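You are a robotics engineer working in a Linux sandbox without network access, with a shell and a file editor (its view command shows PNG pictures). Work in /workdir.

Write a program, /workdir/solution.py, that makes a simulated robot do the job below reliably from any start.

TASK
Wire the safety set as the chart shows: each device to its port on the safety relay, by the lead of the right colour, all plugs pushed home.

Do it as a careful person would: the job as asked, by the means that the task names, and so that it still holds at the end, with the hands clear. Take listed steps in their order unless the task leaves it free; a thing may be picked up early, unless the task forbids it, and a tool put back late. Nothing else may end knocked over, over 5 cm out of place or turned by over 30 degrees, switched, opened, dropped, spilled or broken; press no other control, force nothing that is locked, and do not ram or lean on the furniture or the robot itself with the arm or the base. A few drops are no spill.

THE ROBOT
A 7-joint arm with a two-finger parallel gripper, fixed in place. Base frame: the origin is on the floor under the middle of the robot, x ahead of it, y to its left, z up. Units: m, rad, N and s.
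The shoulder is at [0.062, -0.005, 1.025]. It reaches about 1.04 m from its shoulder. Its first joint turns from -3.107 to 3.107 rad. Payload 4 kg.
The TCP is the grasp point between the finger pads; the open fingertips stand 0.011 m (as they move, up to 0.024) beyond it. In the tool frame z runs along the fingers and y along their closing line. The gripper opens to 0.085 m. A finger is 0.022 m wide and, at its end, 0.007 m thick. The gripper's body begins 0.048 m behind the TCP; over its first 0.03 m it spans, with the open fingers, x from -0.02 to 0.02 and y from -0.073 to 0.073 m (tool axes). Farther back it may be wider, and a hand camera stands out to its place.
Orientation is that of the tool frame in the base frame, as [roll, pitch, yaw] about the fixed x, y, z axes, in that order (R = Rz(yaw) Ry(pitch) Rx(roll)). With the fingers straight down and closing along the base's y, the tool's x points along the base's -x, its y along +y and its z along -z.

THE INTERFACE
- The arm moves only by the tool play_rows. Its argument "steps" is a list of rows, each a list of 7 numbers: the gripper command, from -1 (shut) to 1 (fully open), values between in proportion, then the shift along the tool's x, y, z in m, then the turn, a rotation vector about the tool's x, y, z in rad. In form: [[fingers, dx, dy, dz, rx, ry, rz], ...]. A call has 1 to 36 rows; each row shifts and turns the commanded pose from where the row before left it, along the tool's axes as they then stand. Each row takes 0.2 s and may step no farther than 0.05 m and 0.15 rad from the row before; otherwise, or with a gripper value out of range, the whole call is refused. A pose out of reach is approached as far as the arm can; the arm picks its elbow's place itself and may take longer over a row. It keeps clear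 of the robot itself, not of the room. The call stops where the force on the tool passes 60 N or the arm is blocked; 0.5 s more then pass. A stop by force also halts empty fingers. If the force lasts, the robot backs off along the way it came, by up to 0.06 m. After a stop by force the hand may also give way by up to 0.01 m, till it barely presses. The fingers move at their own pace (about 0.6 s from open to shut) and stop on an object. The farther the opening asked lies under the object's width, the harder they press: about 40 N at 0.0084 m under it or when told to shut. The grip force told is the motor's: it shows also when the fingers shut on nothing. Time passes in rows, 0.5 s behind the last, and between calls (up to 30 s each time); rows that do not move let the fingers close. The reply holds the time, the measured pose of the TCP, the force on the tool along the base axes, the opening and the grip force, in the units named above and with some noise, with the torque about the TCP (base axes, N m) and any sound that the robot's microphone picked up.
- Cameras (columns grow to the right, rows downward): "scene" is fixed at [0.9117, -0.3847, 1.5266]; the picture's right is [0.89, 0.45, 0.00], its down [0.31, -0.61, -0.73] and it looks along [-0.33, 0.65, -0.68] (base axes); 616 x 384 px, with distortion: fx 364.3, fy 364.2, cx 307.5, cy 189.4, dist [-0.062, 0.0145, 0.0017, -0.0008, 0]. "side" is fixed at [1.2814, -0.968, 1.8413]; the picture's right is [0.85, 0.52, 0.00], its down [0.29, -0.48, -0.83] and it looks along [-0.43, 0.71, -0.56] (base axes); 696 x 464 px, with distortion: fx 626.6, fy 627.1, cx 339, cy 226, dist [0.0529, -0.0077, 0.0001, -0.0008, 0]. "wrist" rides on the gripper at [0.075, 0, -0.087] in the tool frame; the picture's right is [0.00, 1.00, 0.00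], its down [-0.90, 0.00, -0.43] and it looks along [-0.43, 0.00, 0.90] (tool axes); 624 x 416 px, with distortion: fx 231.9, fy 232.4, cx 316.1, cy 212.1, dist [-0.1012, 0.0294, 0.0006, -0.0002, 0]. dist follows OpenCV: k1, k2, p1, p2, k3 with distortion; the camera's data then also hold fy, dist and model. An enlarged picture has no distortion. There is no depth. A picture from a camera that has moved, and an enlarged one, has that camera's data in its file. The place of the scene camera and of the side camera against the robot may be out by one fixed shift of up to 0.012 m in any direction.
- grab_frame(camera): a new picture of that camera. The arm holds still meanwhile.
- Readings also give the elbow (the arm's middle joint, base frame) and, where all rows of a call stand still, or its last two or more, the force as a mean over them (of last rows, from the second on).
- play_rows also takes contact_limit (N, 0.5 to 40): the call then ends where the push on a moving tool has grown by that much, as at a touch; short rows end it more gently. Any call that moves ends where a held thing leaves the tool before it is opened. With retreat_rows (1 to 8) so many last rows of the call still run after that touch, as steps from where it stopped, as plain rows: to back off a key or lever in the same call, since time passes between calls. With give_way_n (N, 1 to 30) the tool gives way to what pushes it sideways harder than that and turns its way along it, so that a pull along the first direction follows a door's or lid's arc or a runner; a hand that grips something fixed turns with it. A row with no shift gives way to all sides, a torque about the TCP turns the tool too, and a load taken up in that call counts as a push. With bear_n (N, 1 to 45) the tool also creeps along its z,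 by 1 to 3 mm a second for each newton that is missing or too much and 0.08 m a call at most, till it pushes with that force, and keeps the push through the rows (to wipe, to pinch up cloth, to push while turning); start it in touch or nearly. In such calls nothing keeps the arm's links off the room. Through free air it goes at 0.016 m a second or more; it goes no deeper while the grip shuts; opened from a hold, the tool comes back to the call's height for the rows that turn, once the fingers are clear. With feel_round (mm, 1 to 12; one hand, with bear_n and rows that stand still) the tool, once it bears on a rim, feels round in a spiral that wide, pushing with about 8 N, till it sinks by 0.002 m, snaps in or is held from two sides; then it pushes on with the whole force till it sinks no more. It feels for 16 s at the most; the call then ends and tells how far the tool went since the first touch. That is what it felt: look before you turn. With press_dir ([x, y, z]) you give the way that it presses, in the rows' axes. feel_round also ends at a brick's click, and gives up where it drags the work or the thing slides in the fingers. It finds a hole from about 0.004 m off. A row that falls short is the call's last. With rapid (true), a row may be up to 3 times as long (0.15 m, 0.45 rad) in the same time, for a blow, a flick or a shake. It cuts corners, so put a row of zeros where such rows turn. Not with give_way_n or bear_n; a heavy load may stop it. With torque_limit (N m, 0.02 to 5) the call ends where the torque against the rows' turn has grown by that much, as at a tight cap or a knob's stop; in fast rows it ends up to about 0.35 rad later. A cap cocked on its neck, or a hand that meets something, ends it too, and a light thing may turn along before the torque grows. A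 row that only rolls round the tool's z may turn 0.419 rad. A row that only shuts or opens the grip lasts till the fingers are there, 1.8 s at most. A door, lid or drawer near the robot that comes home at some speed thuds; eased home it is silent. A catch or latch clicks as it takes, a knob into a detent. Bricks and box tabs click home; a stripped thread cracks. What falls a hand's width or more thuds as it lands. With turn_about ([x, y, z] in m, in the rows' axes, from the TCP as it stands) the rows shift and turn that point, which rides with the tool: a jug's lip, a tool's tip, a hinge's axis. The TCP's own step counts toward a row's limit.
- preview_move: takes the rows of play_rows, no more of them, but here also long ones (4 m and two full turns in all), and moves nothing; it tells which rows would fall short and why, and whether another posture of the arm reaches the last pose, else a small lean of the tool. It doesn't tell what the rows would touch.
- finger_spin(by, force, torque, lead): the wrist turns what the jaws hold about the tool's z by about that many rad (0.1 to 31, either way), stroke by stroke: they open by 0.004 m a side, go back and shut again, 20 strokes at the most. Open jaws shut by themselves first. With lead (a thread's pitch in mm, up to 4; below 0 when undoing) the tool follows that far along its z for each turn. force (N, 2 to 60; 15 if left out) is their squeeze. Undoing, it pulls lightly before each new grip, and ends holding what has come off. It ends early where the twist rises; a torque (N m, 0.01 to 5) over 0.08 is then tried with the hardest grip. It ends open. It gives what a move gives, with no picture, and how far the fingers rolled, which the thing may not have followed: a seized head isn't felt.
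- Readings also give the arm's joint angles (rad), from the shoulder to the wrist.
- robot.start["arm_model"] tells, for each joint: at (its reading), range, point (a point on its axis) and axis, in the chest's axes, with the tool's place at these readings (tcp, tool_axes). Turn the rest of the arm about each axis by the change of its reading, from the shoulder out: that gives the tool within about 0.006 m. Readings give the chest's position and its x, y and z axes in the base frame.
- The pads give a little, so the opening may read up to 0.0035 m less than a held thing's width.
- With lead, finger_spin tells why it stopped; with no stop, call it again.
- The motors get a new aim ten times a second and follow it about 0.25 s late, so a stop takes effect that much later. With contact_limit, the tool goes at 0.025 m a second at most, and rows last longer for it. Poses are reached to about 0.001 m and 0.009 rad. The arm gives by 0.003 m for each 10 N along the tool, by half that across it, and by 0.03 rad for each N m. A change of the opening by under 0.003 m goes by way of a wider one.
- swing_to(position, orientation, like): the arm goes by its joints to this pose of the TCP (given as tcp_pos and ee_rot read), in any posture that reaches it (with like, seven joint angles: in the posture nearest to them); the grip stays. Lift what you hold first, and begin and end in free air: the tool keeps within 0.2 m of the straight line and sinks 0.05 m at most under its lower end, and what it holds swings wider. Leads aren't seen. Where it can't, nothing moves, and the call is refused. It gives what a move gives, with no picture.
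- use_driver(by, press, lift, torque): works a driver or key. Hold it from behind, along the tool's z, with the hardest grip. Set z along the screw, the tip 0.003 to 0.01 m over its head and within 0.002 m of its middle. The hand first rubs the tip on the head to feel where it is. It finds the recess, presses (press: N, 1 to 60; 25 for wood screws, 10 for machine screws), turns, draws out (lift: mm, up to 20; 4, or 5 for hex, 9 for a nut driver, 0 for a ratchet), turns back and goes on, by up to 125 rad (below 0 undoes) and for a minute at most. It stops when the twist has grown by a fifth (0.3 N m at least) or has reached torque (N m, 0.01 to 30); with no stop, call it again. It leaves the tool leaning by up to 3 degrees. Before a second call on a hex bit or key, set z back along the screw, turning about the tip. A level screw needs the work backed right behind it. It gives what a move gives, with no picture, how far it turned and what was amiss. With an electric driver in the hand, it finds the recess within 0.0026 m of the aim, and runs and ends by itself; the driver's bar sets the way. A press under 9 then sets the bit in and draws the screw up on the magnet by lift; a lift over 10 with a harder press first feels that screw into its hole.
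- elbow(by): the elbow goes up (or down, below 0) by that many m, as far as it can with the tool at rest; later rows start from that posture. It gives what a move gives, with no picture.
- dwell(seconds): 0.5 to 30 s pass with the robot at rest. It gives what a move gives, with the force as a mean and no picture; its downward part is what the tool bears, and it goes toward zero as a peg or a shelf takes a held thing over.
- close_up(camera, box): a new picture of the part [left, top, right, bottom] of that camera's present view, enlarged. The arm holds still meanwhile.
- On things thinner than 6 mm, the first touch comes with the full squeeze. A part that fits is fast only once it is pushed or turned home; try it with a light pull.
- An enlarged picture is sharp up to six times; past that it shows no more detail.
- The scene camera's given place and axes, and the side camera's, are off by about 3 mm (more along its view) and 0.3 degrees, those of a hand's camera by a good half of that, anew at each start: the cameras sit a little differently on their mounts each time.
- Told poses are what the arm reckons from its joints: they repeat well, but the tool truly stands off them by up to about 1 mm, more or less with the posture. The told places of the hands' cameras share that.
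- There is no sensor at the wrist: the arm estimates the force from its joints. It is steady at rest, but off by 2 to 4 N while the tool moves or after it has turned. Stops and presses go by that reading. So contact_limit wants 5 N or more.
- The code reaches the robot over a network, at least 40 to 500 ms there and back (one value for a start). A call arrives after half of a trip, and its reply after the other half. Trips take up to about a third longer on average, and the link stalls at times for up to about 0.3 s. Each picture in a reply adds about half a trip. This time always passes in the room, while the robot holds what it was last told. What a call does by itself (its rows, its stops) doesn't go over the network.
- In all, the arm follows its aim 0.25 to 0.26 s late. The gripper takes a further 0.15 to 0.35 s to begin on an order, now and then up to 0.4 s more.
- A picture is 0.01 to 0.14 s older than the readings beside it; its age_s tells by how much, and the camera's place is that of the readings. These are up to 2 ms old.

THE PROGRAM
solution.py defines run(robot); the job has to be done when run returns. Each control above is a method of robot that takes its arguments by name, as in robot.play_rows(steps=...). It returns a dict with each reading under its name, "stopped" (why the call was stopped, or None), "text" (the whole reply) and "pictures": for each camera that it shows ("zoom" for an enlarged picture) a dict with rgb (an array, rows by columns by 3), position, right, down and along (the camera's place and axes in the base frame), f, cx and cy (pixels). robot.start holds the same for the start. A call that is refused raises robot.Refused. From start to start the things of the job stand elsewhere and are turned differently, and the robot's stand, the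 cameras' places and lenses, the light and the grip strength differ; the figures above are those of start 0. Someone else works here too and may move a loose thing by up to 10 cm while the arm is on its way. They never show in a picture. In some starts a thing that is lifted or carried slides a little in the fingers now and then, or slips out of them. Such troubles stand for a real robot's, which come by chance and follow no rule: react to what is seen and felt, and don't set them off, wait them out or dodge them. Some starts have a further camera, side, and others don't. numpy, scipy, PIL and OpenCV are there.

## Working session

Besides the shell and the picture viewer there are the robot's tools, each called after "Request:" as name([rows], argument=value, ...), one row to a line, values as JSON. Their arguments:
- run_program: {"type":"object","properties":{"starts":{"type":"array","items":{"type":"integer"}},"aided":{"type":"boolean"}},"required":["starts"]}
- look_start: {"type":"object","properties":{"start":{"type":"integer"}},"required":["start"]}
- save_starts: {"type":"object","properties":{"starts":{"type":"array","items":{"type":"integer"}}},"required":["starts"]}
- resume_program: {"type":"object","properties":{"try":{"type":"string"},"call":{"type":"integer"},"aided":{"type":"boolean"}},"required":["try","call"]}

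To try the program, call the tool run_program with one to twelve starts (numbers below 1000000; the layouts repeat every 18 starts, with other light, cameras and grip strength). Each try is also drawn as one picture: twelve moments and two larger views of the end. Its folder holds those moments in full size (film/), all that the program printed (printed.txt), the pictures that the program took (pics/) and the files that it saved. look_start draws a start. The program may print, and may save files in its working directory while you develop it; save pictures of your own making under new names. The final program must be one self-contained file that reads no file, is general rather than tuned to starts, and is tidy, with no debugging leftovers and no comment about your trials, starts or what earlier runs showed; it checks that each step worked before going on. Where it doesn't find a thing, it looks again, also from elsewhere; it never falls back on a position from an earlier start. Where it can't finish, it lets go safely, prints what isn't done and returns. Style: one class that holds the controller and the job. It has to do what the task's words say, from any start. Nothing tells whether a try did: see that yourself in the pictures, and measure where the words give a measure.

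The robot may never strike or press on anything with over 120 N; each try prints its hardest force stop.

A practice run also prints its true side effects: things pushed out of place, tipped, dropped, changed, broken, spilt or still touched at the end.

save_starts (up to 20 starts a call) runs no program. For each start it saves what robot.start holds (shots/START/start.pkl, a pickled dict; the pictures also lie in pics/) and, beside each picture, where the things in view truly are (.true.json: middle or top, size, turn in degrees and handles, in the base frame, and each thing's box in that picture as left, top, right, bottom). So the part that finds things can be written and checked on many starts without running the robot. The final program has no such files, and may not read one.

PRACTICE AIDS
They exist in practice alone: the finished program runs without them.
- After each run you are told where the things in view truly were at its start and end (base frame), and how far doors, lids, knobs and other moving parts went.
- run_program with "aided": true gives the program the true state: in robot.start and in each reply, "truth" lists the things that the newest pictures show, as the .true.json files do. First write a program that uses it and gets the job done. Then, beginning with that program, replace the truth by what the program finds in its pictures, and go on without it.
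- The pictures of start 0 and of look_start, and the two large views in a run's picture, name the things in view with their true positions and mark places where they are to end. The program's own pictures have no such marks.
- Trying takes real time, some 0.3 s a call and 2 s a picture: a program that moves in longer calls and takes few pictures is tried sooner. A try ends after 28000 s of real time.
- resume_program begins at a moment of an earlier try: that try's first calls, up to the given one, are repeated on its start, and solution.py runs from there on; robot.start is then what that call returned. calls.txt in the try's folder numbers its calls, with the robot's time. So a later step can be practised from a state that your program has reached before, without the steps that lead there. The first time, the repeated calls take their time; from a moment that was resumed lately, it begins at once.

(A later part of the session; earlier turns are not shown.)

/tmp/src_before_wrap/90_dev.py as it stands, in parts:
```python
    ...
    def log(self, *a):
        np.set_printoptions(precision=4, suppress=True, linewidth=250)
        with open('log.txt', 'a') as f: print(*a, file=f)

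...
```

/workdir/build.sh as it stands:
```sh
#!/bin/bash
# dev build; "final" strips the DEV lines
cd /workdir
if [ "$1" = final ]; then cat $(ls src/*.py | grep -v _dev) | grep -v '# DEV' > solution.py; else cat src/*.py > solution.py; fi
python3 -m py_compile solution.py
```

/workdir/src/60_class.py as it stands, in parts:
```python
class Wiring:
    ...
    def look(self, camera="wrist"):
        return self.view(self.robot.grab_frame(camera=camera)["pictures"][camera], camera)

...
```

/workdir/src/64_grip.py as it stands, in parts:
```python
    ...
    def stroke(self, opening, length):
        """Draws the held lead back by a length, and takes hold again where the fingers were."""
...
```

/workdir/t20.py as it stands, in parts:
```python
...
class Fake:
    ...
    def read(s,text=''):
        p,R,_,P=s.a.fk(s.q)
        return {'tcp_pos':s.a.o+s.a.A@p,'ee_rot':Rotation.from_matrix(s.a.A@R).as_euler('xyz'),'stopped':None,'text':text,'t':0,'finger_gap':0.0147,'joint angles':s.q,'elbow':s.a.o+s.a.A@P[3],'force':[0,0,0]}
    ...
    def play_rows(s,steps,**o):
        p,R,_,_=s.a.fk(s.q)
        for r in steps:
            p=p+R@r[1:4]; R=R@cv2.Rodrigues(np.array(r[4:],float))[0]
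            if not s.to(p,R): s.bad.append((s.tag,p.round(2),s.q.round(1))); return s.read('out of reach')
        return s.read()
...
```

View /workdir/pics/m.png

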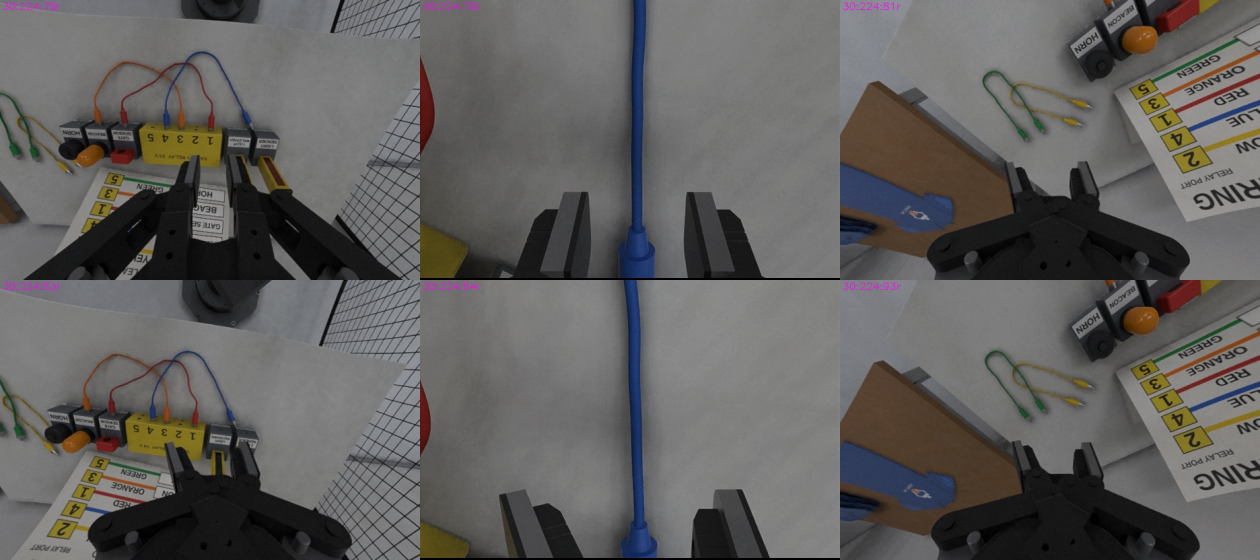

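```bash
cd /workdir && grep -n "gap 0.0 J" runs/024_start45/log.txt | cut -c1-60 | sed -n '1,40p' | awk '{printf "%s %s | ", $1,$4}'; echo; grep -c stroke runs/02[1-9]*/log.txt runs/030*/log.txt | awk -F: '{s+=$2} END{print s, "strokes"}'; awk '$2>495 && $2<520' runs/030_start224/calls.txt; grep -B1 "stroke" runs/030_start224/log.txt runs/030_start216/log.txt | grep -B1 stroke | cut -c1-140 | head -20; python3 - <<'E'
import re,glob
import numpy as np
D=[]
for f in sorted(glob.glob('/workdir/runs/0[23]*/log.txt')):
    L=open(f).read().split('\n'); ts=[]
    for i,l in enumerate(L):
        m=re.match(r'  \. \d+ (\S+) ',l)
        if m: ts.append(float(m.group(1)))
        if l.startswith('  stroke') and len(ts)>1 and L[i-2].startswith(('  .','  stroke')): D.append((round(ts[-1]-ts[-2],1),l.split()[1],f[14:26]))
print(len(D)); print(sorted(D)[-8:]); print(np.percentile([d[0] for d in D],[5,50,95]))
E
```

```text
11: 46.5 | 12: 49.0 | 13: 52.7 | 15: 54.4 | 360: 809.2 | 372: 834.0 | 452: 981.4 | 462: 994.9 | 472: 1008.0 | 482: 1021.3 | 492: 1034.5 | 502: 1047.6 | 512: 1060.7 | 522: 1074.3 | 532: 1087.5 | 542: 1100.7 | 552: 1114.0 | 562: 1127.2 | 572: 1140.4 | 582: 1153.3 | 592: 1166.7 | 602: 1180.1 | 612: 1193.4 | 622: 1206.4 | 632: 1219.8 | 642: 1232.9 | 652: 1246.5 | 662: 1259.5 | 672: 1272.9 | 682: 1286.3 | 692: 1299.4 | 702: 1312.8 | 
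1105 strokes
237 496.3 s play_rows
238 496.5 s close_up
239 498.2 s play_rows
240 499.9 s play_rows
241 502.3 s play_rows
242 510.0 s play_rows
243 516.4 s play_rows
244 517.7 s play_rows
245 519.8 s play_rows
runs/030_start224/log.txt-  . 79 510.0 [-0.0718  0.1356  0.0242] err None ang [ 0.57  -0.001 -0.002] F [ 0.4  1.3 -1.4] gap 0.0 J [ 0.4  1.1
runs/030_start224/log.txt:  stroke 0.0
--
runs/030_start216/log.txt-  . 104 565.4 [-0.0682  0.1438  0.0244] err None ang [0.697 0.002 0.004] F [-0.   0.8 -0.3] gap 0.0071 J [ 0.5  1.
runs/030_start216/log.txt:  stroke 0.0071
runs/030_start216/log.txt-  . 104 568.7 [-0.0684  0.1432  0.0246] err None ang [ 0.697 -0.001  0.001] F [-1.4  1.1  0. ] gap 0.0144 J [ 0.5 
runs/030_start216/log.txt:  stroke 0.0144
--
runs/030_start216/log.txt-  . 121 666.8 [-0.0977  0.1828  0.0245] err None ang [ 0.436 -0.002  0.001] F [0.4 1.6 0.7] gap 0.0036 J [ 0.5  1.
runs/030_start216/log.txt:  stroke 0.0036
runs/030_start216/log.txt-  . 121 670.1 [-0.0972  0.1826  0.0244] err None ang [ 0.434 -0.005 -0.001] F [-0.8  1.3  0.7] gap 0.0032 J [ 0.5 
runs/030_start216/log.txt:  stroke 0.0032
runs/030_start216/log.txt-  . 121 673.7 [-0.0975  0.1834  0.0244] err None ang [ 0.434 -0.003 -0.002] F [-1.   1.1  1.5] gap 0.0032 J [ 0.5 
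runs/030_start216/log.txt:  stroke 0.0032
runs/030_start216/log.txt-  . 121 677.1 [-0.0979  0.1831  0.0244] err None ang [ 0.436 -0.007 -0.003] F [-1.   1.4  0.6] gap 0.0028 J [ 0.5 
runs/030_start216/log.txt:  stroke 0.0028
runs/030_start216/log.txt-  . 121 680.5 [-0.0975  0.1828  0.0245] err None ang [ 0.437 -0.004 -0.001] F [-0.2  0.8  1.2] gap 0.0148 J [ 0.5 
runs/030_start216/log.txt:  stroke 0.0148
--
runs/030_start216/log.txt-  . 134 768.6 [-0.0941 -0.2285  0.0243] err None ang [-0.668 -0.001  0.002] F [ 1.   1.  -0.1] gap 0.0032 J [-0.2 
990
[(4.4, '0.0024', '030_start231'), (4.4, '0.0027', '030_start231'), (4.4, '0.0032', '026_start80/'), (4.7, '0.0026', '028_start88/'), (4.7, '0.0086', '026_start80/'), (7.6, '0.0213', '024_start62/'), (7.7, '0.0', '030_start224'), (7.7, '0.0031', '023_start44/')]
[3.2 3.5 3.9]
```

```bash
cd /workdir && grep -n -B5 -A8 "stroke 0.0213" runs/024_start62/log.txt | cut -c1-200; python3 - <<'E'
import re
L=open('/workdir/runs/023_start44/log.txt').read().split('\n'); ts=[]
for i,l in enumerate(L):
    m=re.match(r'  \. \d+ (\S+) ',l)
    if m: ts.append(float(m.group(1)))
    if l.startswith('  stroke') and ts[-1]-ts[-2]>7: print('\n'.join(x[:200] for x in L[i-5:i+8]))
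E
python3 - <<'E'
import re,glob, numpy as np
# any still call (set_fingers) that lasted long
for f in sorted(glob.glob('/workdir/runs/0[23]*/log.txt')):
    if '224' in f: continue
    P=None
    for l in open(f):
        m=re.match(r'  \. \d+ (\S+) \[([^]]*)\].* gap (\S+)',l)
        if m:
            t,p,g=float(m.group(1)),np.array(m.group(2).split(),float),float(m.group(3))
            if P and np.linalg.norm(p-P[1])<0.002 and t-P[0]>5.5 and 'err None' not in l: print(f[14:27],P[0],t,P[2],g,p)
            P=(t,p,g)
E
```

```text
206-  . 88 416.7 [-0.1272  0.1459  0.0243] err None ang [ 1.178 -0.001 -0.003] F [-0.8 -0.4  1.6] gap 0.0075 J [ 0.4  1.  -1.1  2.  -2.  -0.9 -0.1]
207-  stroke 0.0075
208-  . 88 420.2 [-0.1269  0.146   0.0246] err None ang [ 1.185 -0.003 -0.006] F [ 0.3 -0.6  2.4] gap 0.0085 J [ 0.4  1.  -1.1  2.  -2.  -0.9 -0.1]
209-  stroke 0.0085
210-  . 88 427.8 [-0.1269  0.1462  0.0245] err None ang [ 1.185 -0.001 -0.002] F [-1.1 -0.4  4.2] gap 0.0213 J [ 0.4  1.  -1.1  2.  -2.  -0.9 -0.1]
211:  stroke 0.0213
212-  missed
213-  . 88 429.6 [-0.1269  0.146   0.0242] err [-0.  -0.1 -0.3] ang [ 1.185 -0.001 -0.002] F [-1.2 -0.1  1.2] gap 0.0275 J [ 0.4  1.  -1.1  2.  -2.  -0.9 -0.1]
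214-  . 88 430.9 [-0.127   0.1461  0.0746] err [-0.1  0.1  0.4] ang [ 1.185  0.001 -0.002] F [-1.1 -0.4  0.4] gap 0.0275 J [ 0.3  0.9 -1.2  2.  -2.1 -1.  -0. ]
215-T 89 430.9 y0.14,-0.35 y0.17,-0.40 b-0.11,0.16 b-0.02,-0.04 r-0.15,0.24 r-0.12,0.19 o-0.02,-0.00 o-0.02,-0.21 g0.12,-0.48 g0.12,-0.54
216-  . 89 433.0 [-0.1268  0.1462  0.3093] err [ 0.2  0.1 -0.7] ang [ 1.187  0.001 -0.001] F [-0.5 -0.6 -0.5] gap 0.0275 J [ 0.2  0.6 -1.5  1.6 -2.5 -1.5  0.3]
217-  . 89 435.0 [-0.109   0.2408  0.3095] err [ 1.5  0.1 -0.5] ang [ 0.462 -0.006 -0.003] F [-1.3 -1.8 -0.6] gap 0.0275 J [ 0.6  0.6 -1.2  1.4 -2.6 -1.5 -0.5]
218-watch 91 436.8 [-0.12  0.23] ['red'] 
219-  . 91 441.5 [ 0.0326 -0.3723  0.3098] err [-3.8 -0.7 -0.2] ang [-0.66   0.155 -0.118] F [-2.9 -3.6  0.1] gap 0.0275 J [-0.1  0.9 -0.8  0.6 -2.5 -1.6 -0.2]
  . 48 242.6 [0.1075 0.2755 0.0269] err None ang [-1.587 -0.004 -0.149] F [-0.4  0.6  2. ] gap 0.0024 J [ 1.   1.2 -0.5  0.8 -2.5 -1.3 -2.3]
  stroke 0.0024
  . 48 246.4 [0.1078 0.2757 0.0271] err None ang [-1.582 -0.002 -0.147] F [ 0.6 -0.7  1.9] gap 0.0024 J [ 1.   1.2 -0.5  0.8 -2.5 -1.3 -2.3]
  stroke 0.0024
  . 48 254.1 [0.1077 0.2753 0.0277] err None ang [-1.589 -0.006 -0.15 ] F [-1.3  1.8  5.6] gap 0.0031 J [ 1.   1.2 -0.5  0.8 -2.5 -1.3 -2.3]
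  stroke 0.0031
  . 48 258.2 [0.108  0.2755 0.0277] err None ang [-1.58  -0.003 -0.15 ] F [ 1.6 -1.1  5.1] gap 0.002 J [ 1.   1.2 -0.5  0.8 -2.5 -1.3 -2.3]
  stroke 0.002
  . 48 264.0 [-0.1011  0.3305  0.4478] err [-1.1  0.5 -2.2] ang [-1.586  0.148 -0.041] F [0.6 0.8 1.1] gap 0.002 J [ 1.2  0.5 -0.7  0.9 -2.7 -1.8 -2.4]
park 264.0 red [-0.1   0.41] 2.75 0.93
  . 48 265.9 [-0.1007  0.3304  0.4478] err None ang [-1.588  0.148 -0.043] F [0.2 0.2 1.5] gap 0.002 J [ 1.   0.5 -1.   0.9 -2.5 -1.9 -2.6]
  elbow 0.43 0.68
  . 48 273.7 [-0.1005  0.2942  0.4483] err None ang [1.104 0.016 0.039] F [-0.3 -5.1  1.7] gap 0.002 J [ 0.8  0.7 -1.4  0.9 -2.4 -2.   0.1]
025_start19/l 1099.2 1105.7 0.0147 0.0216 [-0.0239 -0.141   0.0561]
025_start26/l 1285.9 1292.3 0.0384 0.0 [0.0765 0.4447 0.0273]
026_start69/l 502.1 508.5 0.0224 0.0224 [ 0.0627 -0.2604  0.3098]
028_start116/ 683.1 690.0 0.0143 0.0197 [-0.0224 -0.0347  0.0562]
028_start116/ 1388.8 1395.7 0.0224 0.0286 [ 0.1335 -0.3145  0.3103]
029_start116/ 1259.1 1266.1 0.015 0.0224 [-0.0229 -0.0348  0.0559]
```

```bash
cd /workdir && cat > solution.py <<'E'
import numpy as np, cv2
def run(robot):
    def show(tag, r):
        print(tag, r.get('t'), r.get('finger_gap'), r.get('grip_force'), r.get('force'), r.get('stopped'), [l for l in r['text'].split('\n') if l.split(':')[0] not in ('t','tcp_pos','ee_rot','force','ft_torque','finger_gap','grip_force','joint angles','elbow','chest position','chest axes')])
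        robot.grab_frame(camera='wrist')
    show('start', robot.start)
    show('up', robot.play_rows(steps=[[-1,0,0,-0.04,0,0,0]]*2))
    for g in (1, -1, 1, 0, 1):
        show(g, robot.play_rows(steps=[[g,0,0,0,0,0,0]]*2))
E
```

```text
(no output)
```

Request:
resume_program(try="030_start224", call=242)

```text
start 224: the program ran to its end; ended at 543 s after 13 calls; force stops 0; side effects: none; picture: runs/031_start224/film.png
truly, at the start (base frame, m): yellow lead middle [0.801, 0.065, 0.743]; yellow plug middle [0.795, 0.178, 0.748], turned -12.0 degrees; yellow plug middle [0.85, 0.167, 0.748], turned -12.0 degrees; blue lead middle [0.199, 0.694, 0.743]; blue plug middle [0.265, 0.786, 0.748], turned -50.0 degrees; blue plug middle [0.301, 0.743, 0.748], turned -50.0 degrees; red lead middle [0.363, 0.568, 0.747]; red plug middle [0.399, 0.605, 0.748], turned -8.0 degrees; red plug middle [0.454, 0.597, 0.748], turned -8.0 degrees; orange lead middle [0.398, 0.266, 0.743]; orange plug middle [0.258, 0.403, 0.748], turned -139.0 degrees; orange plug middle [0.54, 0.131, 0.748], turned 51.0 degrees; green lead middle [0.805, -0.013, 0.745]; green plug middle [0.875, 0.076, 0.748], turned -53.0 degrees; green plug middle [0.91, 0.032, 0.748], turned -52.0 degrees; wiring chart middle [0.697, 0.471, 0.873], turned -52.0 degrees
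truly, at the end (base frame, m): yellow lead middle [0.801, 0.065, 0.743]; yellow plug middle [0.795, 0.178, 0.748], turned -12.0 degrees; yellow plug middle [0.85, 0.167, 0.748], turned -12.0 degrees; blue lead middle [0.334, 0.278, 0.751]; blue plug middle [0.314, 0.429, 0.748], turned -13.0 degrees; blue plug middle [0.464, 0.29, 0.778], turned -45.0 degrees; red lead middle [0.395, 0.237, 0.762]; red plug middle [0.388, 0.366, 0.778], turned -45.0 degrees; red plug middle [0.539, 0.215, 0.778], turned -45.0 degrees; orange lead middle [0.45, 0.175, 0.756]; orange plug middle [0.438, 0.315, 0.778], turned -45.0 degrees; orange plug middle [0.587, 0.167, 0.778], turned 135.0 degrees; green lead middle [0.805, -0.013, 0.745]; green plug middle [0.875, 0.076, 0.748], turned -53.0 degrees; green plug middle [0.91, 0.032, 0.748], turned -52.0 degrees; wiring chart middle [0.697, 0.471, 0.873], turned -52.0 degrees
start 510.0 0.0 0.1 [-0.7, 1.2, -1.4] None ['mean force: [-0.72, 1.15, -0.75]', "joints allow a turn about the tool's z of: [3.316, -3.665]"]
up 511.5 0.0 0.0 [0.6, 1.7, -0.4] None ["joints allow a turn about the tool's z of: [3.316, -3.84]"]
1 517.8 0.0 0.1 [0.3, 1.4, 0.2] None ['mean force: [0.49, 1.38, 0.02]', "joints allow a turn about the tool's z of: [3.316, -3.84]"]
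-1 524.0 0.0 0.0 [0.1, 1.5, -0.1] None ['mean force: [0.2, 1.34, 0.03]', "joints allow a turn about the tool's z of: [3.316, -3.84]"]
1 530.3 0.0 0.1 [-0.4, 1.1, 0.4] None ['mean force: [-0.15, 1.2, 0.32]', "joints allow a turn about the tool's z of: [3.316, -3.84]"]
0 536.6 0.0 0.1 [0.0, 1.5, 0.2] None ['mean force: [-0.29, 1.45, 0.3]', "joints allow a turn about the tool's z of: [3.316, -3.84]"]
1 542.9 0.0 0.1 [0.4, 1.5, 0.4] None ['mean force: [0.22, 1.47, 0.42]', "joints allow a turn about the tool's z of: [3.316, -3.84]"]
```

```bash
cd /workdir; ls runs/031_start224/pics | head -20; python3 - <<'E'
import glob, cv2, numpy as np
F=sorted(glob.glob('/workdir/runs/031_start224/pics/*wrist*.png'))[-7:]
I=[cv2.resize(cv2.imread(f),(416,277)) for f in F][:6]
cv2.imwrite('/workdir/pics/m.png',np.vstack([np.hstack(I[:3]),np.hstack(I[3:6])]))
E
```

```text
285_wrist.json
285_wrist.png
287_wrist.json
287_wrist.png
289_wrist.json
289_wrist.png
291_wrist.json
291_wrist.png
294_wrist.json
294_wrist.png
296_wrist.json
296_wrist.png
298_wrist.json
298_wrist.png
```

View /workdir/pics/m.png

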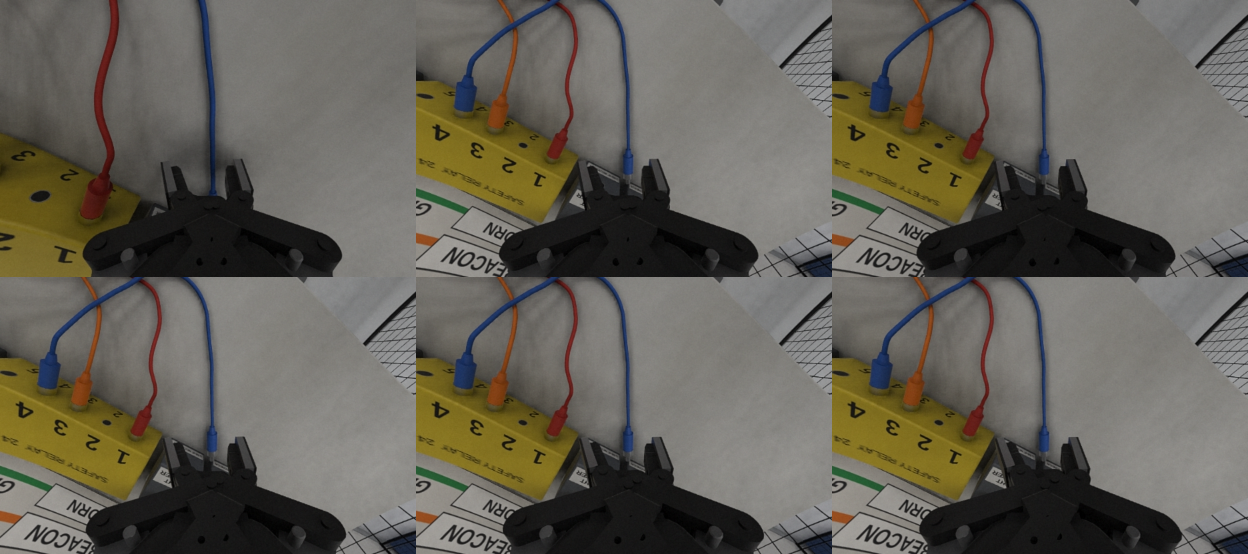

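```bash
cd /workdir; cat > e_10.py <<'E'
def experiment(w):
    for i in range(6):
        w.stroke(0.028, 0.025)
        print(i, w.reading['t'], w.reading['finger_gap'], w.reading['grip_force'])
        w.look()
        if w.reading['finger_gap'] > 0.012 or w.reading['grip_force'] < 1: break
E
python3 mkexp.py 30 224 241 e_10.py
```

```text
resume at 502.3
```

Request:
resume_program(try="030_start224", call=241)

```text
start 224: the program ran to its end; ended at 510 s after 4 calls; force stops 0; side effects: ss blue lead a is still touched; picture: runs/032_start224/film.png
truly, at the start (base frame, m): yellow lead middle [0.801, 0.065, 0.743]; yellow plug middle [0.795, 0.178, 0.748], turned -12.0 degrees; yellow plug middle [0.85, 0.167, 0.748], turned -12.0 degrees; blue lead middle [0.199, 0.694, 0.743]; blue plug middle [0.265, 0.786, 0.748], turned -50.0 degrees; blue plug middle [0.301, 0.743, 0.748], turned -50.0 degrees; red lead middle [0.363, 0.568, 0.747]; red plug middle [0.399, 0.605, 0.748], turned -8.0 degrees; red plug middle [0.454, 0.597, 0.748], turned -8.0 degrees; orange lead middle [0.398, 0.266, 0.743]; orange plug middle [0.258, 0.403, 0.748], turned -139.0 degrees; orange plug middle [0.54, 0.131, 0.748], turned 51.0 degrees; green lead middle [0.805, -0.013, 0.745]; green plug middle [0.875, 0.076, 0.748], turned -53.0 degrees; green plug middle [0.91, 0.032, 0.748], turned -52.0 degrees; wiring chart middle [0.697, 0.471, 0.873], turned -52.0 degrees
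truly, at the end (base frame, m): yellow lead middle [0.801, 0.065, 0.743]; yellow plug middle [0.795, 0.178, 0.748], turned -12.0 degrees; yellow plug middle [0.85, 0.167, 0.748], turned -12.0 degrees; blue lead middle [0.336, 0.251, 0.75]; blue plug middle [0.306, 0.386, 0.748], turned -13.0 degrees; blue plug middle [0.464, 0.29, 0.778], turned -45.0 degrees; red lead middle [0.395, 0.237, 0.761]; red plug middle [0.387, 0.366, 0.778], turned -45.0 degrees; red plug middle [0.539, 0.215, 0.778], turned -45.0 degrees; orange lead middle [0.451, 0.175, 0.756]; orange plug middle [0.438, 0.315, 0.778], turned -45.0 degrees; orange plug middle [0.587, 0.167, 0.778], turned 135.0 degrees; green lead middle [0.805, -0.013, 0.745]; green plug middle [0.875, 0.076, 0.748], turned -53.0 degrees; green plug middle [0.91, 0.032, 0.748], turned -52.0 degrees; wiring chart middle [0.697, 0.471, 0.873], turned -52.0 degrees
0 505.6 0.0074 40.5
1 509.4 0.0148 40.5
```

```bash
cd /workdir; ./build.sh; for s in 221 231 227 225; do echo "== $s"; W=260 ./L 30 $s; done
```

```text
== 221
 TOUCH
104 orange: pick(-0.15,0.21,1.7 c-0.1) #29 first(-0.1 -0.21 1.0 0.15) h0.3 push-0.5
186 orange: pick(-0.09,0.10,1.2 c-1.0) #40 second(0.0) h0.9 push-0.5
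248 red: pick(0.06,0.29,-0.3 o22 t0.1 c1.0) #51 first(-0.1 -0.142 1.0 0.0) h1. push-0.4
327 red: pick(-0.09,0.11,1.3 c-0.4) #62 second(0.072) h0.2 push-0.5
387 blue: pick(0.09,0.49,2.8 o22 c-1.0) #73 first(-0.1 -0.036 1.0 1.0) h1.3 push-0.5
473 blue: pick(-0.17,0.28,1.7 c-0.9) #82 second(0.142) h1.2 push-0.7
530 yellow: pick(0.20,-0.31,0.4 c0.7) #91 first(-0.1 0.036 1.0 0.0) h0.1 push-0.3
595 yellow: pick(-0.23,0.23,2.2 c1.0) not there 98 None
622 yellow: pick(-0.23,0.24,2.3 c1.0) not there 103 None
648 yellow: NOGRIP pull(0.036) !!669  heard: pop first(-0.1 0.036 1.0 0.45) h-0.7 push-0.8
708 green: pick(0.01,-0.45,-0.6 c-1.0) #114 first(-0.1 -0.072 -1.0 0.0) h0.8 push-0.4
762 green: NOGRIP pull(-0.072) !!781  heard: pop first(-0.1 -0.072 -1.0 0.45) h0.1 push-0.7
816 green: NOGRIP pull(-0.072) !!834  heard: pop first(-0.1 -0.072 -1.0 0.9) h-0.1 push-0.7
869 green: pick(-0.11,-0.22,5.8 cable0.129 c1.0) ~3.6 ~3.6 ~2.8 ~15.7 h19.9 ~14.8 h9. ~14.8 h0.4 second(-0.278) h1.1 push-0.6
930 yellow: pick(-0.23,0.23,2.1 c-0.2) not there 135 None
945 yellow: pick(-0.21,0.18,1.6 cable0.079 c-1.0) ~2.8 ~12.0 ~15.7 h-8. ~14.8 h-0.5 second(0.212) h0. push-0.5 END 1035.3 [] {'orange': (0), 'red': (0), 'blue': (0), 'yellow': (4)
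== 231
 TOUCH
92 orange: pick(-0.12,0.12,1.7 c-0.0) #27 first(-0.1 -0.21 1.0 0.0) h-1.3 push-0.3
165 orange: NOGRIP pull(-0.21) !!183  heard: pop first(-0.1 0.0 -1.0 0.29) h-1.6 push-0.2 slide#41green:[0.0058,-0.0037]
227 green: pick(0.10,-0.51,5.7 o38 t0.4 cable0.144 c-1.0) ~~ ~2.7 ~0.0 missed 0.0 slide#44green:[0.012,-0.0035]
274 green: pick(0.16,-0.60,5.5 o38 t0.8 cable-0.154 lie-5.2) not there 45 [ 0.2349 -0.5827 0.0021 1.9283 0. ]
302 orange: pick(-0.10,-0.31,-1.3 c1.0) #54 second(-0.21) h0. push-0.4
360 red: pick(0.14,0.29,-0.2 t0.1 c1.0) #65 first(-0.1 -0.142 1.0 0.0) h0.5 push-0.6
430 red: NOGRIP pull(-0.142) !!449  heard: pop first(-0.1 -0.142 1.0 0.45) h-1.1 push-0.2
501 red: pick(-0.10,0.01,0.6 cable0.119 c-1.0) ~3.1 ~2.7 ~7.1 ~15.6 h-13.2 ~15.0 h2.9 second(0.072) h2.8 push-0.5
578 blue: pick(0.07,0.39,-0.6 c1.0) #99 first(-0.1 -0.036 1.0 0.0) h0.9 push-0.7
644 blue: pick(-0.09,0.19,1.0 cable0.059 c-1.0) ~2.4 ~15.0 h3.3 second(0.142) h3.6 push-1.2
700 yellow: pick(0.06,-0.36,4.8 t0.1 cable-0.192 lie-3.9) not there 118 None
725 yellow: pick(0.07,-0.37,5.4 t0.1 cable-0.192 lie-4.5) park([-0.1 -0.52] 1.57 1.21)
776 yellow: pick(-0.08,-0.50,1.8 cable0.14 c0.3) !!800  out of reach, approached as far as the arm can: row 2 (row 2: joint 4 at its end (1 is at ~3.1 !!801  out of reach, approached as far as the arm can: row 1 (row 1: joint 4 at its end (1 is at ~3.1 !!802  
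851 green: pick(0.26,-0.48,5.8 t0.8 cable-0.189 lie-7.3) park([-0.1 -0.52] 0.79 1.66)
920 yellow: pick(-0.14,0.44,-2.9 cable0.054 c0.7) ~7.1 ~15.0 h7.2 ~15.0 h0.3 first(-0.1 0.036 1.0 0.0) h-0.8 push-0.5
1002 yellow: pick(-0.11,0.15,0.2 c-1.0) #155 second(0.212) h-0.4 push-0.3
1043 green: pick(0.04,-0.40,0.7 c-0.6) #162 first(-0.1 -0.072 -1.0 0.0) h-0.3 push-0.7
1096 green: pick(-0.08,-0.32,-1.0 c1.0) #167 second(-0.278) h-0.8 push-0.4 END 1162.0 [] {'orange': (1), 'green': (3), 'red': (1), 'blue': (0),
== 227
 TOUCH
101 orange: pick(-0.11,0.23,1.5 c0.1) #27 first(-0.1 -0.21 1.0 0.0) h1.8 push-0.2
180 orange: NOGRIP pull(-0.21) !!201  heard: pop first(-0.1 0.0 -1.0 0.38) h-1.7 push-0.1
251 orange: pick(-0.07,-0.22,5.5 cable0.064 c1.0) ~6.7 ~14.4 h4.2 second(-0.21) h4.4 push-0.5
314 red: pick(0.19,0.31,0.6 c1.0) #54 first(-0.1 -0.142 1.0 0.0) h0.5 push-0.4
387 red: NOGRIP pull(-0.142) !!410  heard: pop first(-0.1 -0.142 1.0 0.45) h-0.6 push-0.1
461 red: pick(-0.09,0.06,0.9 cable0.059 c-1.0) ~2.4 ~14.9 h5.9 second(0.072) h6.5 push-1.1
526 blue: pick(0.04,0.42,-0.4 c1.0) #81 first(-0.1 -0.036 1.0 0.0) h0.4 push-0.5
590 blue: NOGRIP pull(-0.036) !!614  heard: pop first(-0.1 -0.036 1.0 0.45) h0.1 push-1.0
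654 blue: pick(-0.09,0.15,0.9 cable0.064 c-1.0) ~2.4 ~14.9 h12.4 ~14.9 h-0.9 second(0.142) h-0.6 push-0.6
714 yellow: pick(0.15,-0.39,-0.2 t0.3 c0.6) #103 first(-0.1 0.036 1.0 0.0) h-1.9 push0.3
779 yellow: pick(-0.08,0.27,1.0 c-1.0) #110 second(0.212) h0.4 push-0.1
828 green: pick(0.18,-0.35,0.5 o22 c-1.0) #117 first(-0.1 -0.072 -1.0 0.0) h0.3 push-0.6
887 green: pick(-0.11,-0.34,-1.3 c0.5) #122 second(-0.278) h0.9 push-0.6 END 960.9 [] {'orange': (1), 'red': (1), 'blue': (1), 'yellow': (0),
== 225
 TOUCH
99 orange: pick(-0.12,0.22,1.6 c0.1) #29 first(-0.1 -0.21 1.0 0.0) h0. push-0.0
174 orange: pick(-0.09,0.10,1.1 c-1.0) #40 second(0.0) h0.7 push-0.3
227 red: pick(0.07,0.29,-0.4 o22 t0.1 c0.9) #51 first(-0.1 -0.142 1.0 0.0) h0.9 push-0.3
297 red: NOGRIP pull(-0.142) !!315  heard: pop first(-0.1 -0.142 1.0 0.45) h-1.4 push0.8
364 red: NOGRIP pull(-0.142) !!384  heard: pop first(-0.1 -0.142 1.0 0.9) h-0.3 push-0.0
432 red: pick(-0.11,0.01,0.7 o24 cable0.104 c-1.0) ~3.2 ~2.9 ~14.7 h15.1 ~14.7 h-0.1 second(0.072) h0.2 push-0.3
499 blue: pick(0.06,0.42,0.1 c1.0) #95 first(-0.1 -0.036 1.0 0.0) h0.5 push-0.8
560 blue: pick(-0.10,0.24,1.4 c0.1) #104 second(0.142) h-0.5 push-0.3
609 yellow: pick(0.18,-0.40,-0.4 t0.2 c0.7) #113 first(-0.1 0.036 1.0 0.0) h-1.9 push-0.7
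666 yellow: pick(-0.09,0.18,0.4 cable0.139 c-1.0) ~3.5 ~3.5 ~2.9 ~14.7 h3.5 second(0.212) h4.1 push-0.8
717 green: pick(-0.03,-0.44,-0.1 c-1.0) #128 first(-0.1 -0.072 -1.0 0.0) h0.2 push-0.5
766 green: pick(-0.17,-0.16,5.9 o26 cable0.149 c1.0) ~~ ~12.5 ~15.4 h20.6 ~15.4 h17.6 second(-0.278) h17.5 push0.3(no snap) push-0.3(no snap) OUT#137 green -0.278 1.5 OUT#140 green -0.278 1.5 END 875.0 [] {'orange': (0), 'red': (2), 'blue': (0), 'yellow': (0),
```

```bash
cd /workdir && grep -n -A26 "^second .* green" runs/030_start225/log.txt | cut -c1-260 | sed 's/J \[[^]]*\]//' ; python3 - <<'E'
import re,glob,numpy as np
S=[];N=[]
for f in sorted(glob.glob('/workdir/runs/02[68]*/log.txt')+glob.glob('/workdir/runs/030*/log.txt')):
    L=open(f).read().split('\n'); last=None
    for i,l in enumerate(L):
        m=re.match(r'  push .* short (\S+) (\w+)',l)
        if m:
            last=(float(m.group(1)),m.group(2))
            if m.group(2)=='False': N.append((f[14:27],i,last[0]))
        m=re.match(r'  standout \d+ (\w+) (\S+) (\S+)',l)
        if m and last: S.append((float(m.group(3)),last[0],last[1]=='True',f[14:27],i)); last=None
a=np.array([s[0] for s in S if s[2]]); b=np.array([s[1] for s in S if s[2]])
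print(len(a),'standout',np.percentile(a,[0,1,5,50,95,99,100]),'short',np.percentile(b,[0,1,5,50,95,99,100]))
print([s for s in S if not s[2]]); print(N); print([s for s in S if s[0]>1.0])
E
```

```text
418:second 822.9 green -0.278
419-  . 135 828.6 [-0.0601 -0.2771  0.0951] err [-0.1  0.9 -0.1] ang [-0.003 -0.    -0.006] F [ 0.7 -0.5 -1.9] gap 0.0154 
420-  . 135 830.0 [-0.0508 -0.2784  0.0546] err [-1.2 -0.4 -0.6] ang [ 0.004 -0.003 -0.004] F [-1.7 -0.9 -1.7] gap 0.0147 
421-  held 136 [ 17.5  -1.2  -0.1 -26.7  25.7] 0.9 socket
422-  . 136 832.6 [-0.0534 -0.2769  0.0565] err [1.3 0.3 0.8] ang [ 0.027 -0.025 -0.002] F [-0.4 -1.1 -2.4] gap 0.0147 
423-  . 136 833.6 [-0.0544 -0.2774  0.0556] err [ 0.3 -0.2 -0.1] ang [ 0.027 -0.025 -0.002] F [-2.1 -1.3 -3.5] gap 0.0147 
424-  . 136 836.6 [-0.04   -0.2785  0.0543] err [-6.3 -1.1 -1.3] ang [ 0.027 -0.037 -0.   ] F [-10.3   3.7   2. ] gap 0.0147 
425-  push c y short 0.3 False
426-  . 136 837.9 [-0.0397 -0.2784  0.0541] err [ 6.6  0.1 -0.2] ang [ 0.027 -0.028 -0.002] F [ 1.   1.9 -1.1] gap 0.0147  heard: snap
427-  . 136 839.7 [-0.0397 -0.2783  0.0551] err [-0.   0.1  1. ] ang [ 0.027 -0.028 -0.002] F [0.9 1.1 1.6] gap 0.0224 
428-  . 136 841.5 [-0.0398 -0.2783  0.0551] err [-0.1 -0.   0. ] ang [ 0.027 -0.028 -0.002] F [1.2 1.8 1.4] gap 0.0147 
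429-  . 136 843.1 [-0.0394 -0.2784  0.0551] err [-5.7 -0.1  0. ] ang [ 0.027 -0.037 -0.001] F [-8.4  0.1  2.4] gap 0.0147 
430-  push c y short -0.3 False
431-  . 136 845.3 [-0.0395 -0.2784  0.0551] err [-0.1 -0.   0. ] ang [ 0.025 -0.037 -0.002] F [-0.1 -1.6  0.6] gap 0.0224 
432-  . 136 846.9 [-0.0345 -0.2785  0.0947] err [ 5.  -0.1 -0.3] ang [ 0.025 -0.028  0.001] F [-0.6 -2.  -1.5] gap 0.0224 
433-  standout 137 green -0.278 1.5
434-  . 137 849.0 [-0.0352 -0.2773  0.3107] err [-0.7  1.2  0.7] ang [ 0.026 -0.025 -0.   ] F [-0.1 -0.3 -0.8] gap 0.0224 
435-  . 137 852.2 [-0.0308  0.1773  0.3089] err [-0.8  0.3 -1.1] ang [ 0.004 -0.005 -0.001] F [0.2 0.5 0.5] gap 0.0224 
436-  . 137 853.6 [-0.0291  0.1767  0.2004] err [ 0.9 -0.3  0.4] ang [ 0.004  0.    -0.001] F [ 1.1 -1.1 -0.5] gap 0.0224 
437-  . 137 855.6 [-0.0299  0.1768  0.1401] err [ 0.1 -0.2  0.1] ang [-0.009  0.422 -0.006] F [-0.5 -1.9  1.4] gap 0.0851 
438-  standout 138 yellow 0.212 -0.8
439-  standout 138 blue 0.142 -0.8
440-  . 138 857.6 [-0.0306  0.1759  0.3097] err [-0.7 -0.9 -0.3] ang [-0.003  0.257 -0.058] F [ 2.  -0.1  0.3] gap 0.0851 
441-  . 138 860.2 [-0.0299  0.0012  0.3104] err [0.1 1.2 0.4] ang [ 0.    -0.001 -0.001] F [ 0.8 -1.6  1.5] gap 0.0851 
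442-  . 138 861.6 [-0.0308 -0.0005  0.1998] err [-0.8 -0.5 -0.2] ang [ 0.    -0.003  0.002] F [ 1.6 -0.1 -1. ] gap 0.0851 
443-  . 138 863.5 [-0.0301  0.0002  0.1403] err [-0.1  0.2  0.3] ang [-0.003  0.424 -0.007] F [ 0.7 -1.2 -0.6] gap 0.0851 
444-  standout 139 yellow 0.036 -0.8
373 standout [-1.2 -1.2 -1.  -0.5  0.   0.7  1. ] short [-1.9   -1.456 -1.14  -0.6    0.1    0.512  1.2  ]
[(3.3, -1.6, False, '026_start57/l', 544), (1.5, -0.3, False, '030_start225/', 432)]
[('026_start57/l', 534, -0.9), ('026_start57/l', 539, -1.6), ('026_start98/l', 298, 2.3), ('026_start98/l', 303, 0.8), ('028_start141/', 184, 3.4), ('028_start141/', 189, 2.6), ('028_start75/l', 126, 3.6), ('028_start86/l', 247, 9.1), ('030_start216/', 247, 3.3), ('030_start216/', 252, 2.3), ('030_start216/', 259, 3.9), ('030_start220/', 331, 2.9), ('030_start225/', 424, 0.3), ('030_start225/', 429, -0.3)]
[(3.3, -1.6, False, '026_start57/l', 544), (1.5, -0.3, False, '030_start225/', 432)]
```

```bash
cd /workdir && grep -h -B1 "^  push" runs/030_start22[0258]/log.txt | grep -v "^--" | paste - - | sed 's/J \[[^]]*\]//; s/ang \[[^]]*\]//; s/stopped in row[^h]*the force on the tool changed[^.]*\./STOP/' | cut -c1-230 | head -30; grep -h "standout" runs/02[68]*/log.txt runs/030*/log.txt | awk '{print $NF}' | sort -n | uniq -c | tr '\n' ';'; echo; grep -h "doubt" runs/02[68]*/log.txt runs/030*/log.txt | head -20;  grep -n -A22 "short -0.9 False" runs/026_start57/log.txt | cut -c1-200 | sed 's/J \[[^]]*\]//'
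```

```text
  . 28 157.5 [-0.0211 -0.2111  0.0549] err [-5.6  0.8 -0.2]  F [-9.7  0.6  5.2] gap 0.0145  heard: snap	  push c y short -0.4 True
  . 37 218.2 [-0.0212 -0.0007  0.055 ] err [-5.8  0.2  0.6]  F [-11.    0.8   6.6] gap 0.0149  heard: snap	  push c y short -0.2 True
  . 46 288.1 [-0.0218 -0.1431  0.0549] err [-5.8 -0.   0.5]  F [-10.2   2.4   6.5] gap 0.0149  heard: snap	  push c y short -0.2 True
  . 59 369.3 [-0.0226  0.071   0.0554] err [-5.6  0.3  0.9]  F [-11.1  -0.2   4.3] gap 0.0149  heard: snap	  push c y short -0.4 True
  . 68 443.9 [-0.023  -0.0371  0.0552] err [-5.6 -0.3  0. ]  F [-10.9   0.9   4.9] gap 0.0149  heard: snap	  push c y short -0.4 True
  . 75 491.1 [-0.0215  0.1408  0.055 ] err [-5.4  0.2  0. ]  F [-9.6  1.9  3.3] gap 0.0149  heard: snap	  push c y short -0.6 True
  . 87 573.5 [-0.0238  0.0352  0.0595] err [-6.3 -0.4  0.5]  F [-13.6  -1.4   6.2] gap 0.0149  heard: snap	  push c y short 0.3 True
  . 97 644.3 [-0.0257  0.2111  0.0553] err [-4.9  0.3  0.4]  F [-8.7 -2.   2.3] gap 0.0149  heard: snap	  push c y short -1.1 True
  . 104 709.3 [-0.0278 -0.0724  0.0558] err [-8.9  0.1  1. ]  F [-16.5   1.7   5.8] gap 0.0158 	  push c y short 2.9 False
  . 104 716.9 [-0.0249 -0.0728  0.0561] err [-6.   0.1  0.5]  F [-11.7   0.5   4.1] gap 0.0158  heard: snap	  push c y short 0.0 True
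  . 110 767.4 [-0.0219 -0.279   0.0552] err [-5.8  0.2  0.8]  F [-12.1   3.2   6.3] gap 0.0145  heard: snap	  push c y short -0.2 True
  . 30 138.5 [-0.0223 -0.0003  0.0547] err [-5.8 -0.2  1. ]  F [-11.9  -2.5   4.5] gap 0.0147  heard: snap	  push c y short -0.2 True
  . 36 227.2 [-0.0403 -0.0715  0.0555] err [-5.1  1.3 -1.7]  F [-8.6 -0.6 -0.2] gap 0.0147  heard: snap	  push c y short -0.9 True
  . 45 274.7 [-0.0212 -0.2104  0.0595] err [-5.8 -0.2 -0.2]  F [-13.1  -2.6   4.9] gap 0.0147  heard: snap	  push c y short -0.2 True
  . 54 321.9 [-0.022  -0.2785  0.0548] err [-5.7  0.2  0.4]  F [-13.5   2.7   5.3] gap 0.0147  heard: snap	  push c y short -0.3 True
  . 63 380.8 [-0.0219 -0.1424  0.0549] err [-5.7  0.3  0.4]  F [-11.    2.1   2.9] gap 0.0147  heard: snap	  push c y short -0.3 True
  . 75 445.6 [-0.0245  0.0718  0.0549] err [-6.1  0.6  0.3]  F [-11.2   1.2   5.4] gap 0.0144  heard: snap	  push c y short 0.1 True
  . 84 509.9 [-0.0237 -0.0365  0.0555] err [-6.   0.   1.1]  F [-16.9   1.    7.4] gap 0.0147  heard: snap	  push c y short 0.0 True
  . 91 551.3 [-0.0215  0.1418  0.0554] err [-6.3  0.2  0.6]  F [-14.4  -2.1   5.4] gap 0.0147  heard: snap	  push c y short 0.3 True
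  . 98 607.3 [-0.029   0.0358  0.0562] err [-6.8  0.5 -1.7]  F [-13.9  -0.    0.5] gap 0.0147  heard: snap	  push c y short 0.8 True
  . 105 653.4 [-0.0215  0.2116  0.0548] err [-6.3 -0.1  0.1]  F [-13.3  -4.5   2.3] gap 0.0144  heard: snap	  push c y short 0.3 True
  . 30 151.3 [-0.0222 -0.2092  0.0558] err [-6.  -0.4  0.1]  F [-7.3 -0.6  6.2] gap 0.0147  heard: snap	  push c y short -0.0 True
  . 41 207.4 [-0.0228  0.0007  0.055 ] err [-5.7 -0.2  0.4]  F [-12.6  -0.7   6.8] gap 0.0147  heard: snap	  push c y short -0.3 True
  . 52 275.5 [-0.0251 -0.1414  0.0602] err [-5.7  0.5  0.9]  F [-13.1   3.3   4.5] gap 0.0147  heard: snap	  push c y short -0.3 True
  . 62 342.1 [-0.0219 -0.1412  0.0565] err [-6.8 -0.3  0.5]  F [-13.9  -0.1   6.6] gap 0.0147  heard: snap	  push c y short 0.8 True
  . 72 411.2 [-0.0218 -0.1413  0.0562] err [-6.   0.5  1.1]  F [-11.8   3.3   4.9] gap 0.0144  heard: snap	  push c y short -0.0 True
  . 85 476.0 [-0.0223  0.0726  0.0553] err [-5.7 -0.9  0.4]  F [-10.6   2.3   2.7] gap 0.0147  heard: snap	  push c y short -0.3 True
  . 96 547.7 [-0.0221 -0.0353  0.0556] err [-5.2  0.5  0.6]  F [-10.6   0.5   5. ] gap 0.0147  heard: snap	  push c y short -0.8 True
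  . 105 594.8 [-0.0216  0.1429  0.055 ] err [-5.7  0.2  0.5]  F [-13.2  -2.4   5.2] gap 0.0147  heard: snap	  push c y short -0.3 True
  . 114 656.3 [-0.0211  0.0367  0.0566] err [-5.3  0.5  0.2]  F [-8.7  0.9  4.1] gap 0.0144  heard: snap	  push c y short -0.7 True
     25 -1.2;     75 -1.0;    202 -0.8;    205 -0.5;    108 -0.2;     45 0.0;     17 0.3;      7 0.5;      3 0.7;      4 1.0;      2 1.5;      1 3.3;
  doubt 168 green -0.278 3.3
535:  push c y short -0.9 False
536-  . 167 1138.2 [-0.0271 -0.2793  0.0529] err [ 4.9 -0.  -0.3] ang [ 0.031  0.171 -0.003] F [-0.6 -0.8 -0.4] gap 0.0156 
537-  . 167 1140.5 [-0.0271 -0.2793  0.0529] err [0. 0. 0.] ang [ 0.031  0.171 -0.003] F [ 0.5 -0.6 -0.2] gap 0.0224 
538-  . 167 1142.5 [-0.0271 -0.2793  0.053 ] err [0.  0.  0.1] ang [ 0.031  0.171 -0.003] F [ 0.1 -0.3  0.2] gap 0.0156 
539-  . 167 1144.1 [-0.0263 -0.2794  0.0531] err [-4.4 -0.1  0.1] ang [ 0.031  0.164 -0.003] F [-9.1  1.3  2.3] gap 0.0156 
540-  push c y short -1.6 False
541-  . 167 1146.5 [-0.0262 -0.2793  0.0531] err [0.1 0.1 0. ] ang [ 0.029  0.164 -0.004] F [ 0.4  0.1 -0.5] gap 0.0224 
542-  . 167 1148.6 [-0.0223 -0.28    0.0954] err [ 4.  -0.7  0.4] ang [ 0.029  0.164 -0.004] F [-1.7  0.4 -1. ] gap 0.0224 
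543-  doubt 168 green -0.278 3.3
544-  . 168 1150.7 [-0.03   -0.2481  0.1397] err [-0.  -0.1 -0.3] ang [0.004 0.426 0.   ] F [-1.5 -0.9 -0.6] gap 0.0224 
545-  standout 169 green -0.278 3.3
546-T 170 1150.7 y-0.02,0.21 y-0.02,0.04 b-0.02,0.14 b-0.02,-0.04 r-0.02,0.07 r-0.02,-0.14 o-0.02,-0.21 o-0.02,-0.00 g-0.02,-0.28 g-0.02,-0.07
547-STEP 1150.7 green 
548-grip 1150.7 green False
549-pull out 1150.7 -0.278
550-  . 170 1154.2 [-0.0298 -0.2478  0.3096] err [ 0.2  0.4 -0.4] ang [0.004 0.426 0.   ] F [-0.1  0.4  0. ] gap 0.0224 
551-  . 170 1156.7 [-0.0263 -0.2784  0.3098] err [-0.4 -0.4 -0.2] ang [ 0.004 -0.002  0.001] F [-1.4 -0.3 -2. ] gap 0.0224 
552-  . 170 1158.9 [-0.0255 -0.2771  0.0855] err [0.3 0.9 0.5] ang [-0.005 -0.005  0.002] F [-1.7 -0.  -1.7] gap 0.0224 
553-  . 170 1161.4 [-0.0259 -0.2783  0.0543] err [-0.1 -0.3 -0.7] ang [0.002 0.005 0.002] F [-0.   0.6  1.7] gap 0.0224 
554-  . 170 1163.4 [-0.0259 -0.2788  0.0548] err [ 0.  -0.4  0.5] ang [0.002 0.005 0.002] F [-0.3 -0.3  2.6] gap 0.0143 
555-  . 170 1165.8 [-0.0503 -0.2784  0.0547] err [ 0.6  0.3 -0.1] ang [0.002 0.005 0.002] F [ 1.3 -0.9  0.7] gap 0.0143 
556-second 1165.8 green -0.278
557-  . 170 1167.9 [-0.0604 -0.278   0.0949] err [-0.4 -0.  -0.1] ang [ 0.    -0.004 -0.002] F [ 1.9 -0.6  0.8] gap 0.0143 
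```

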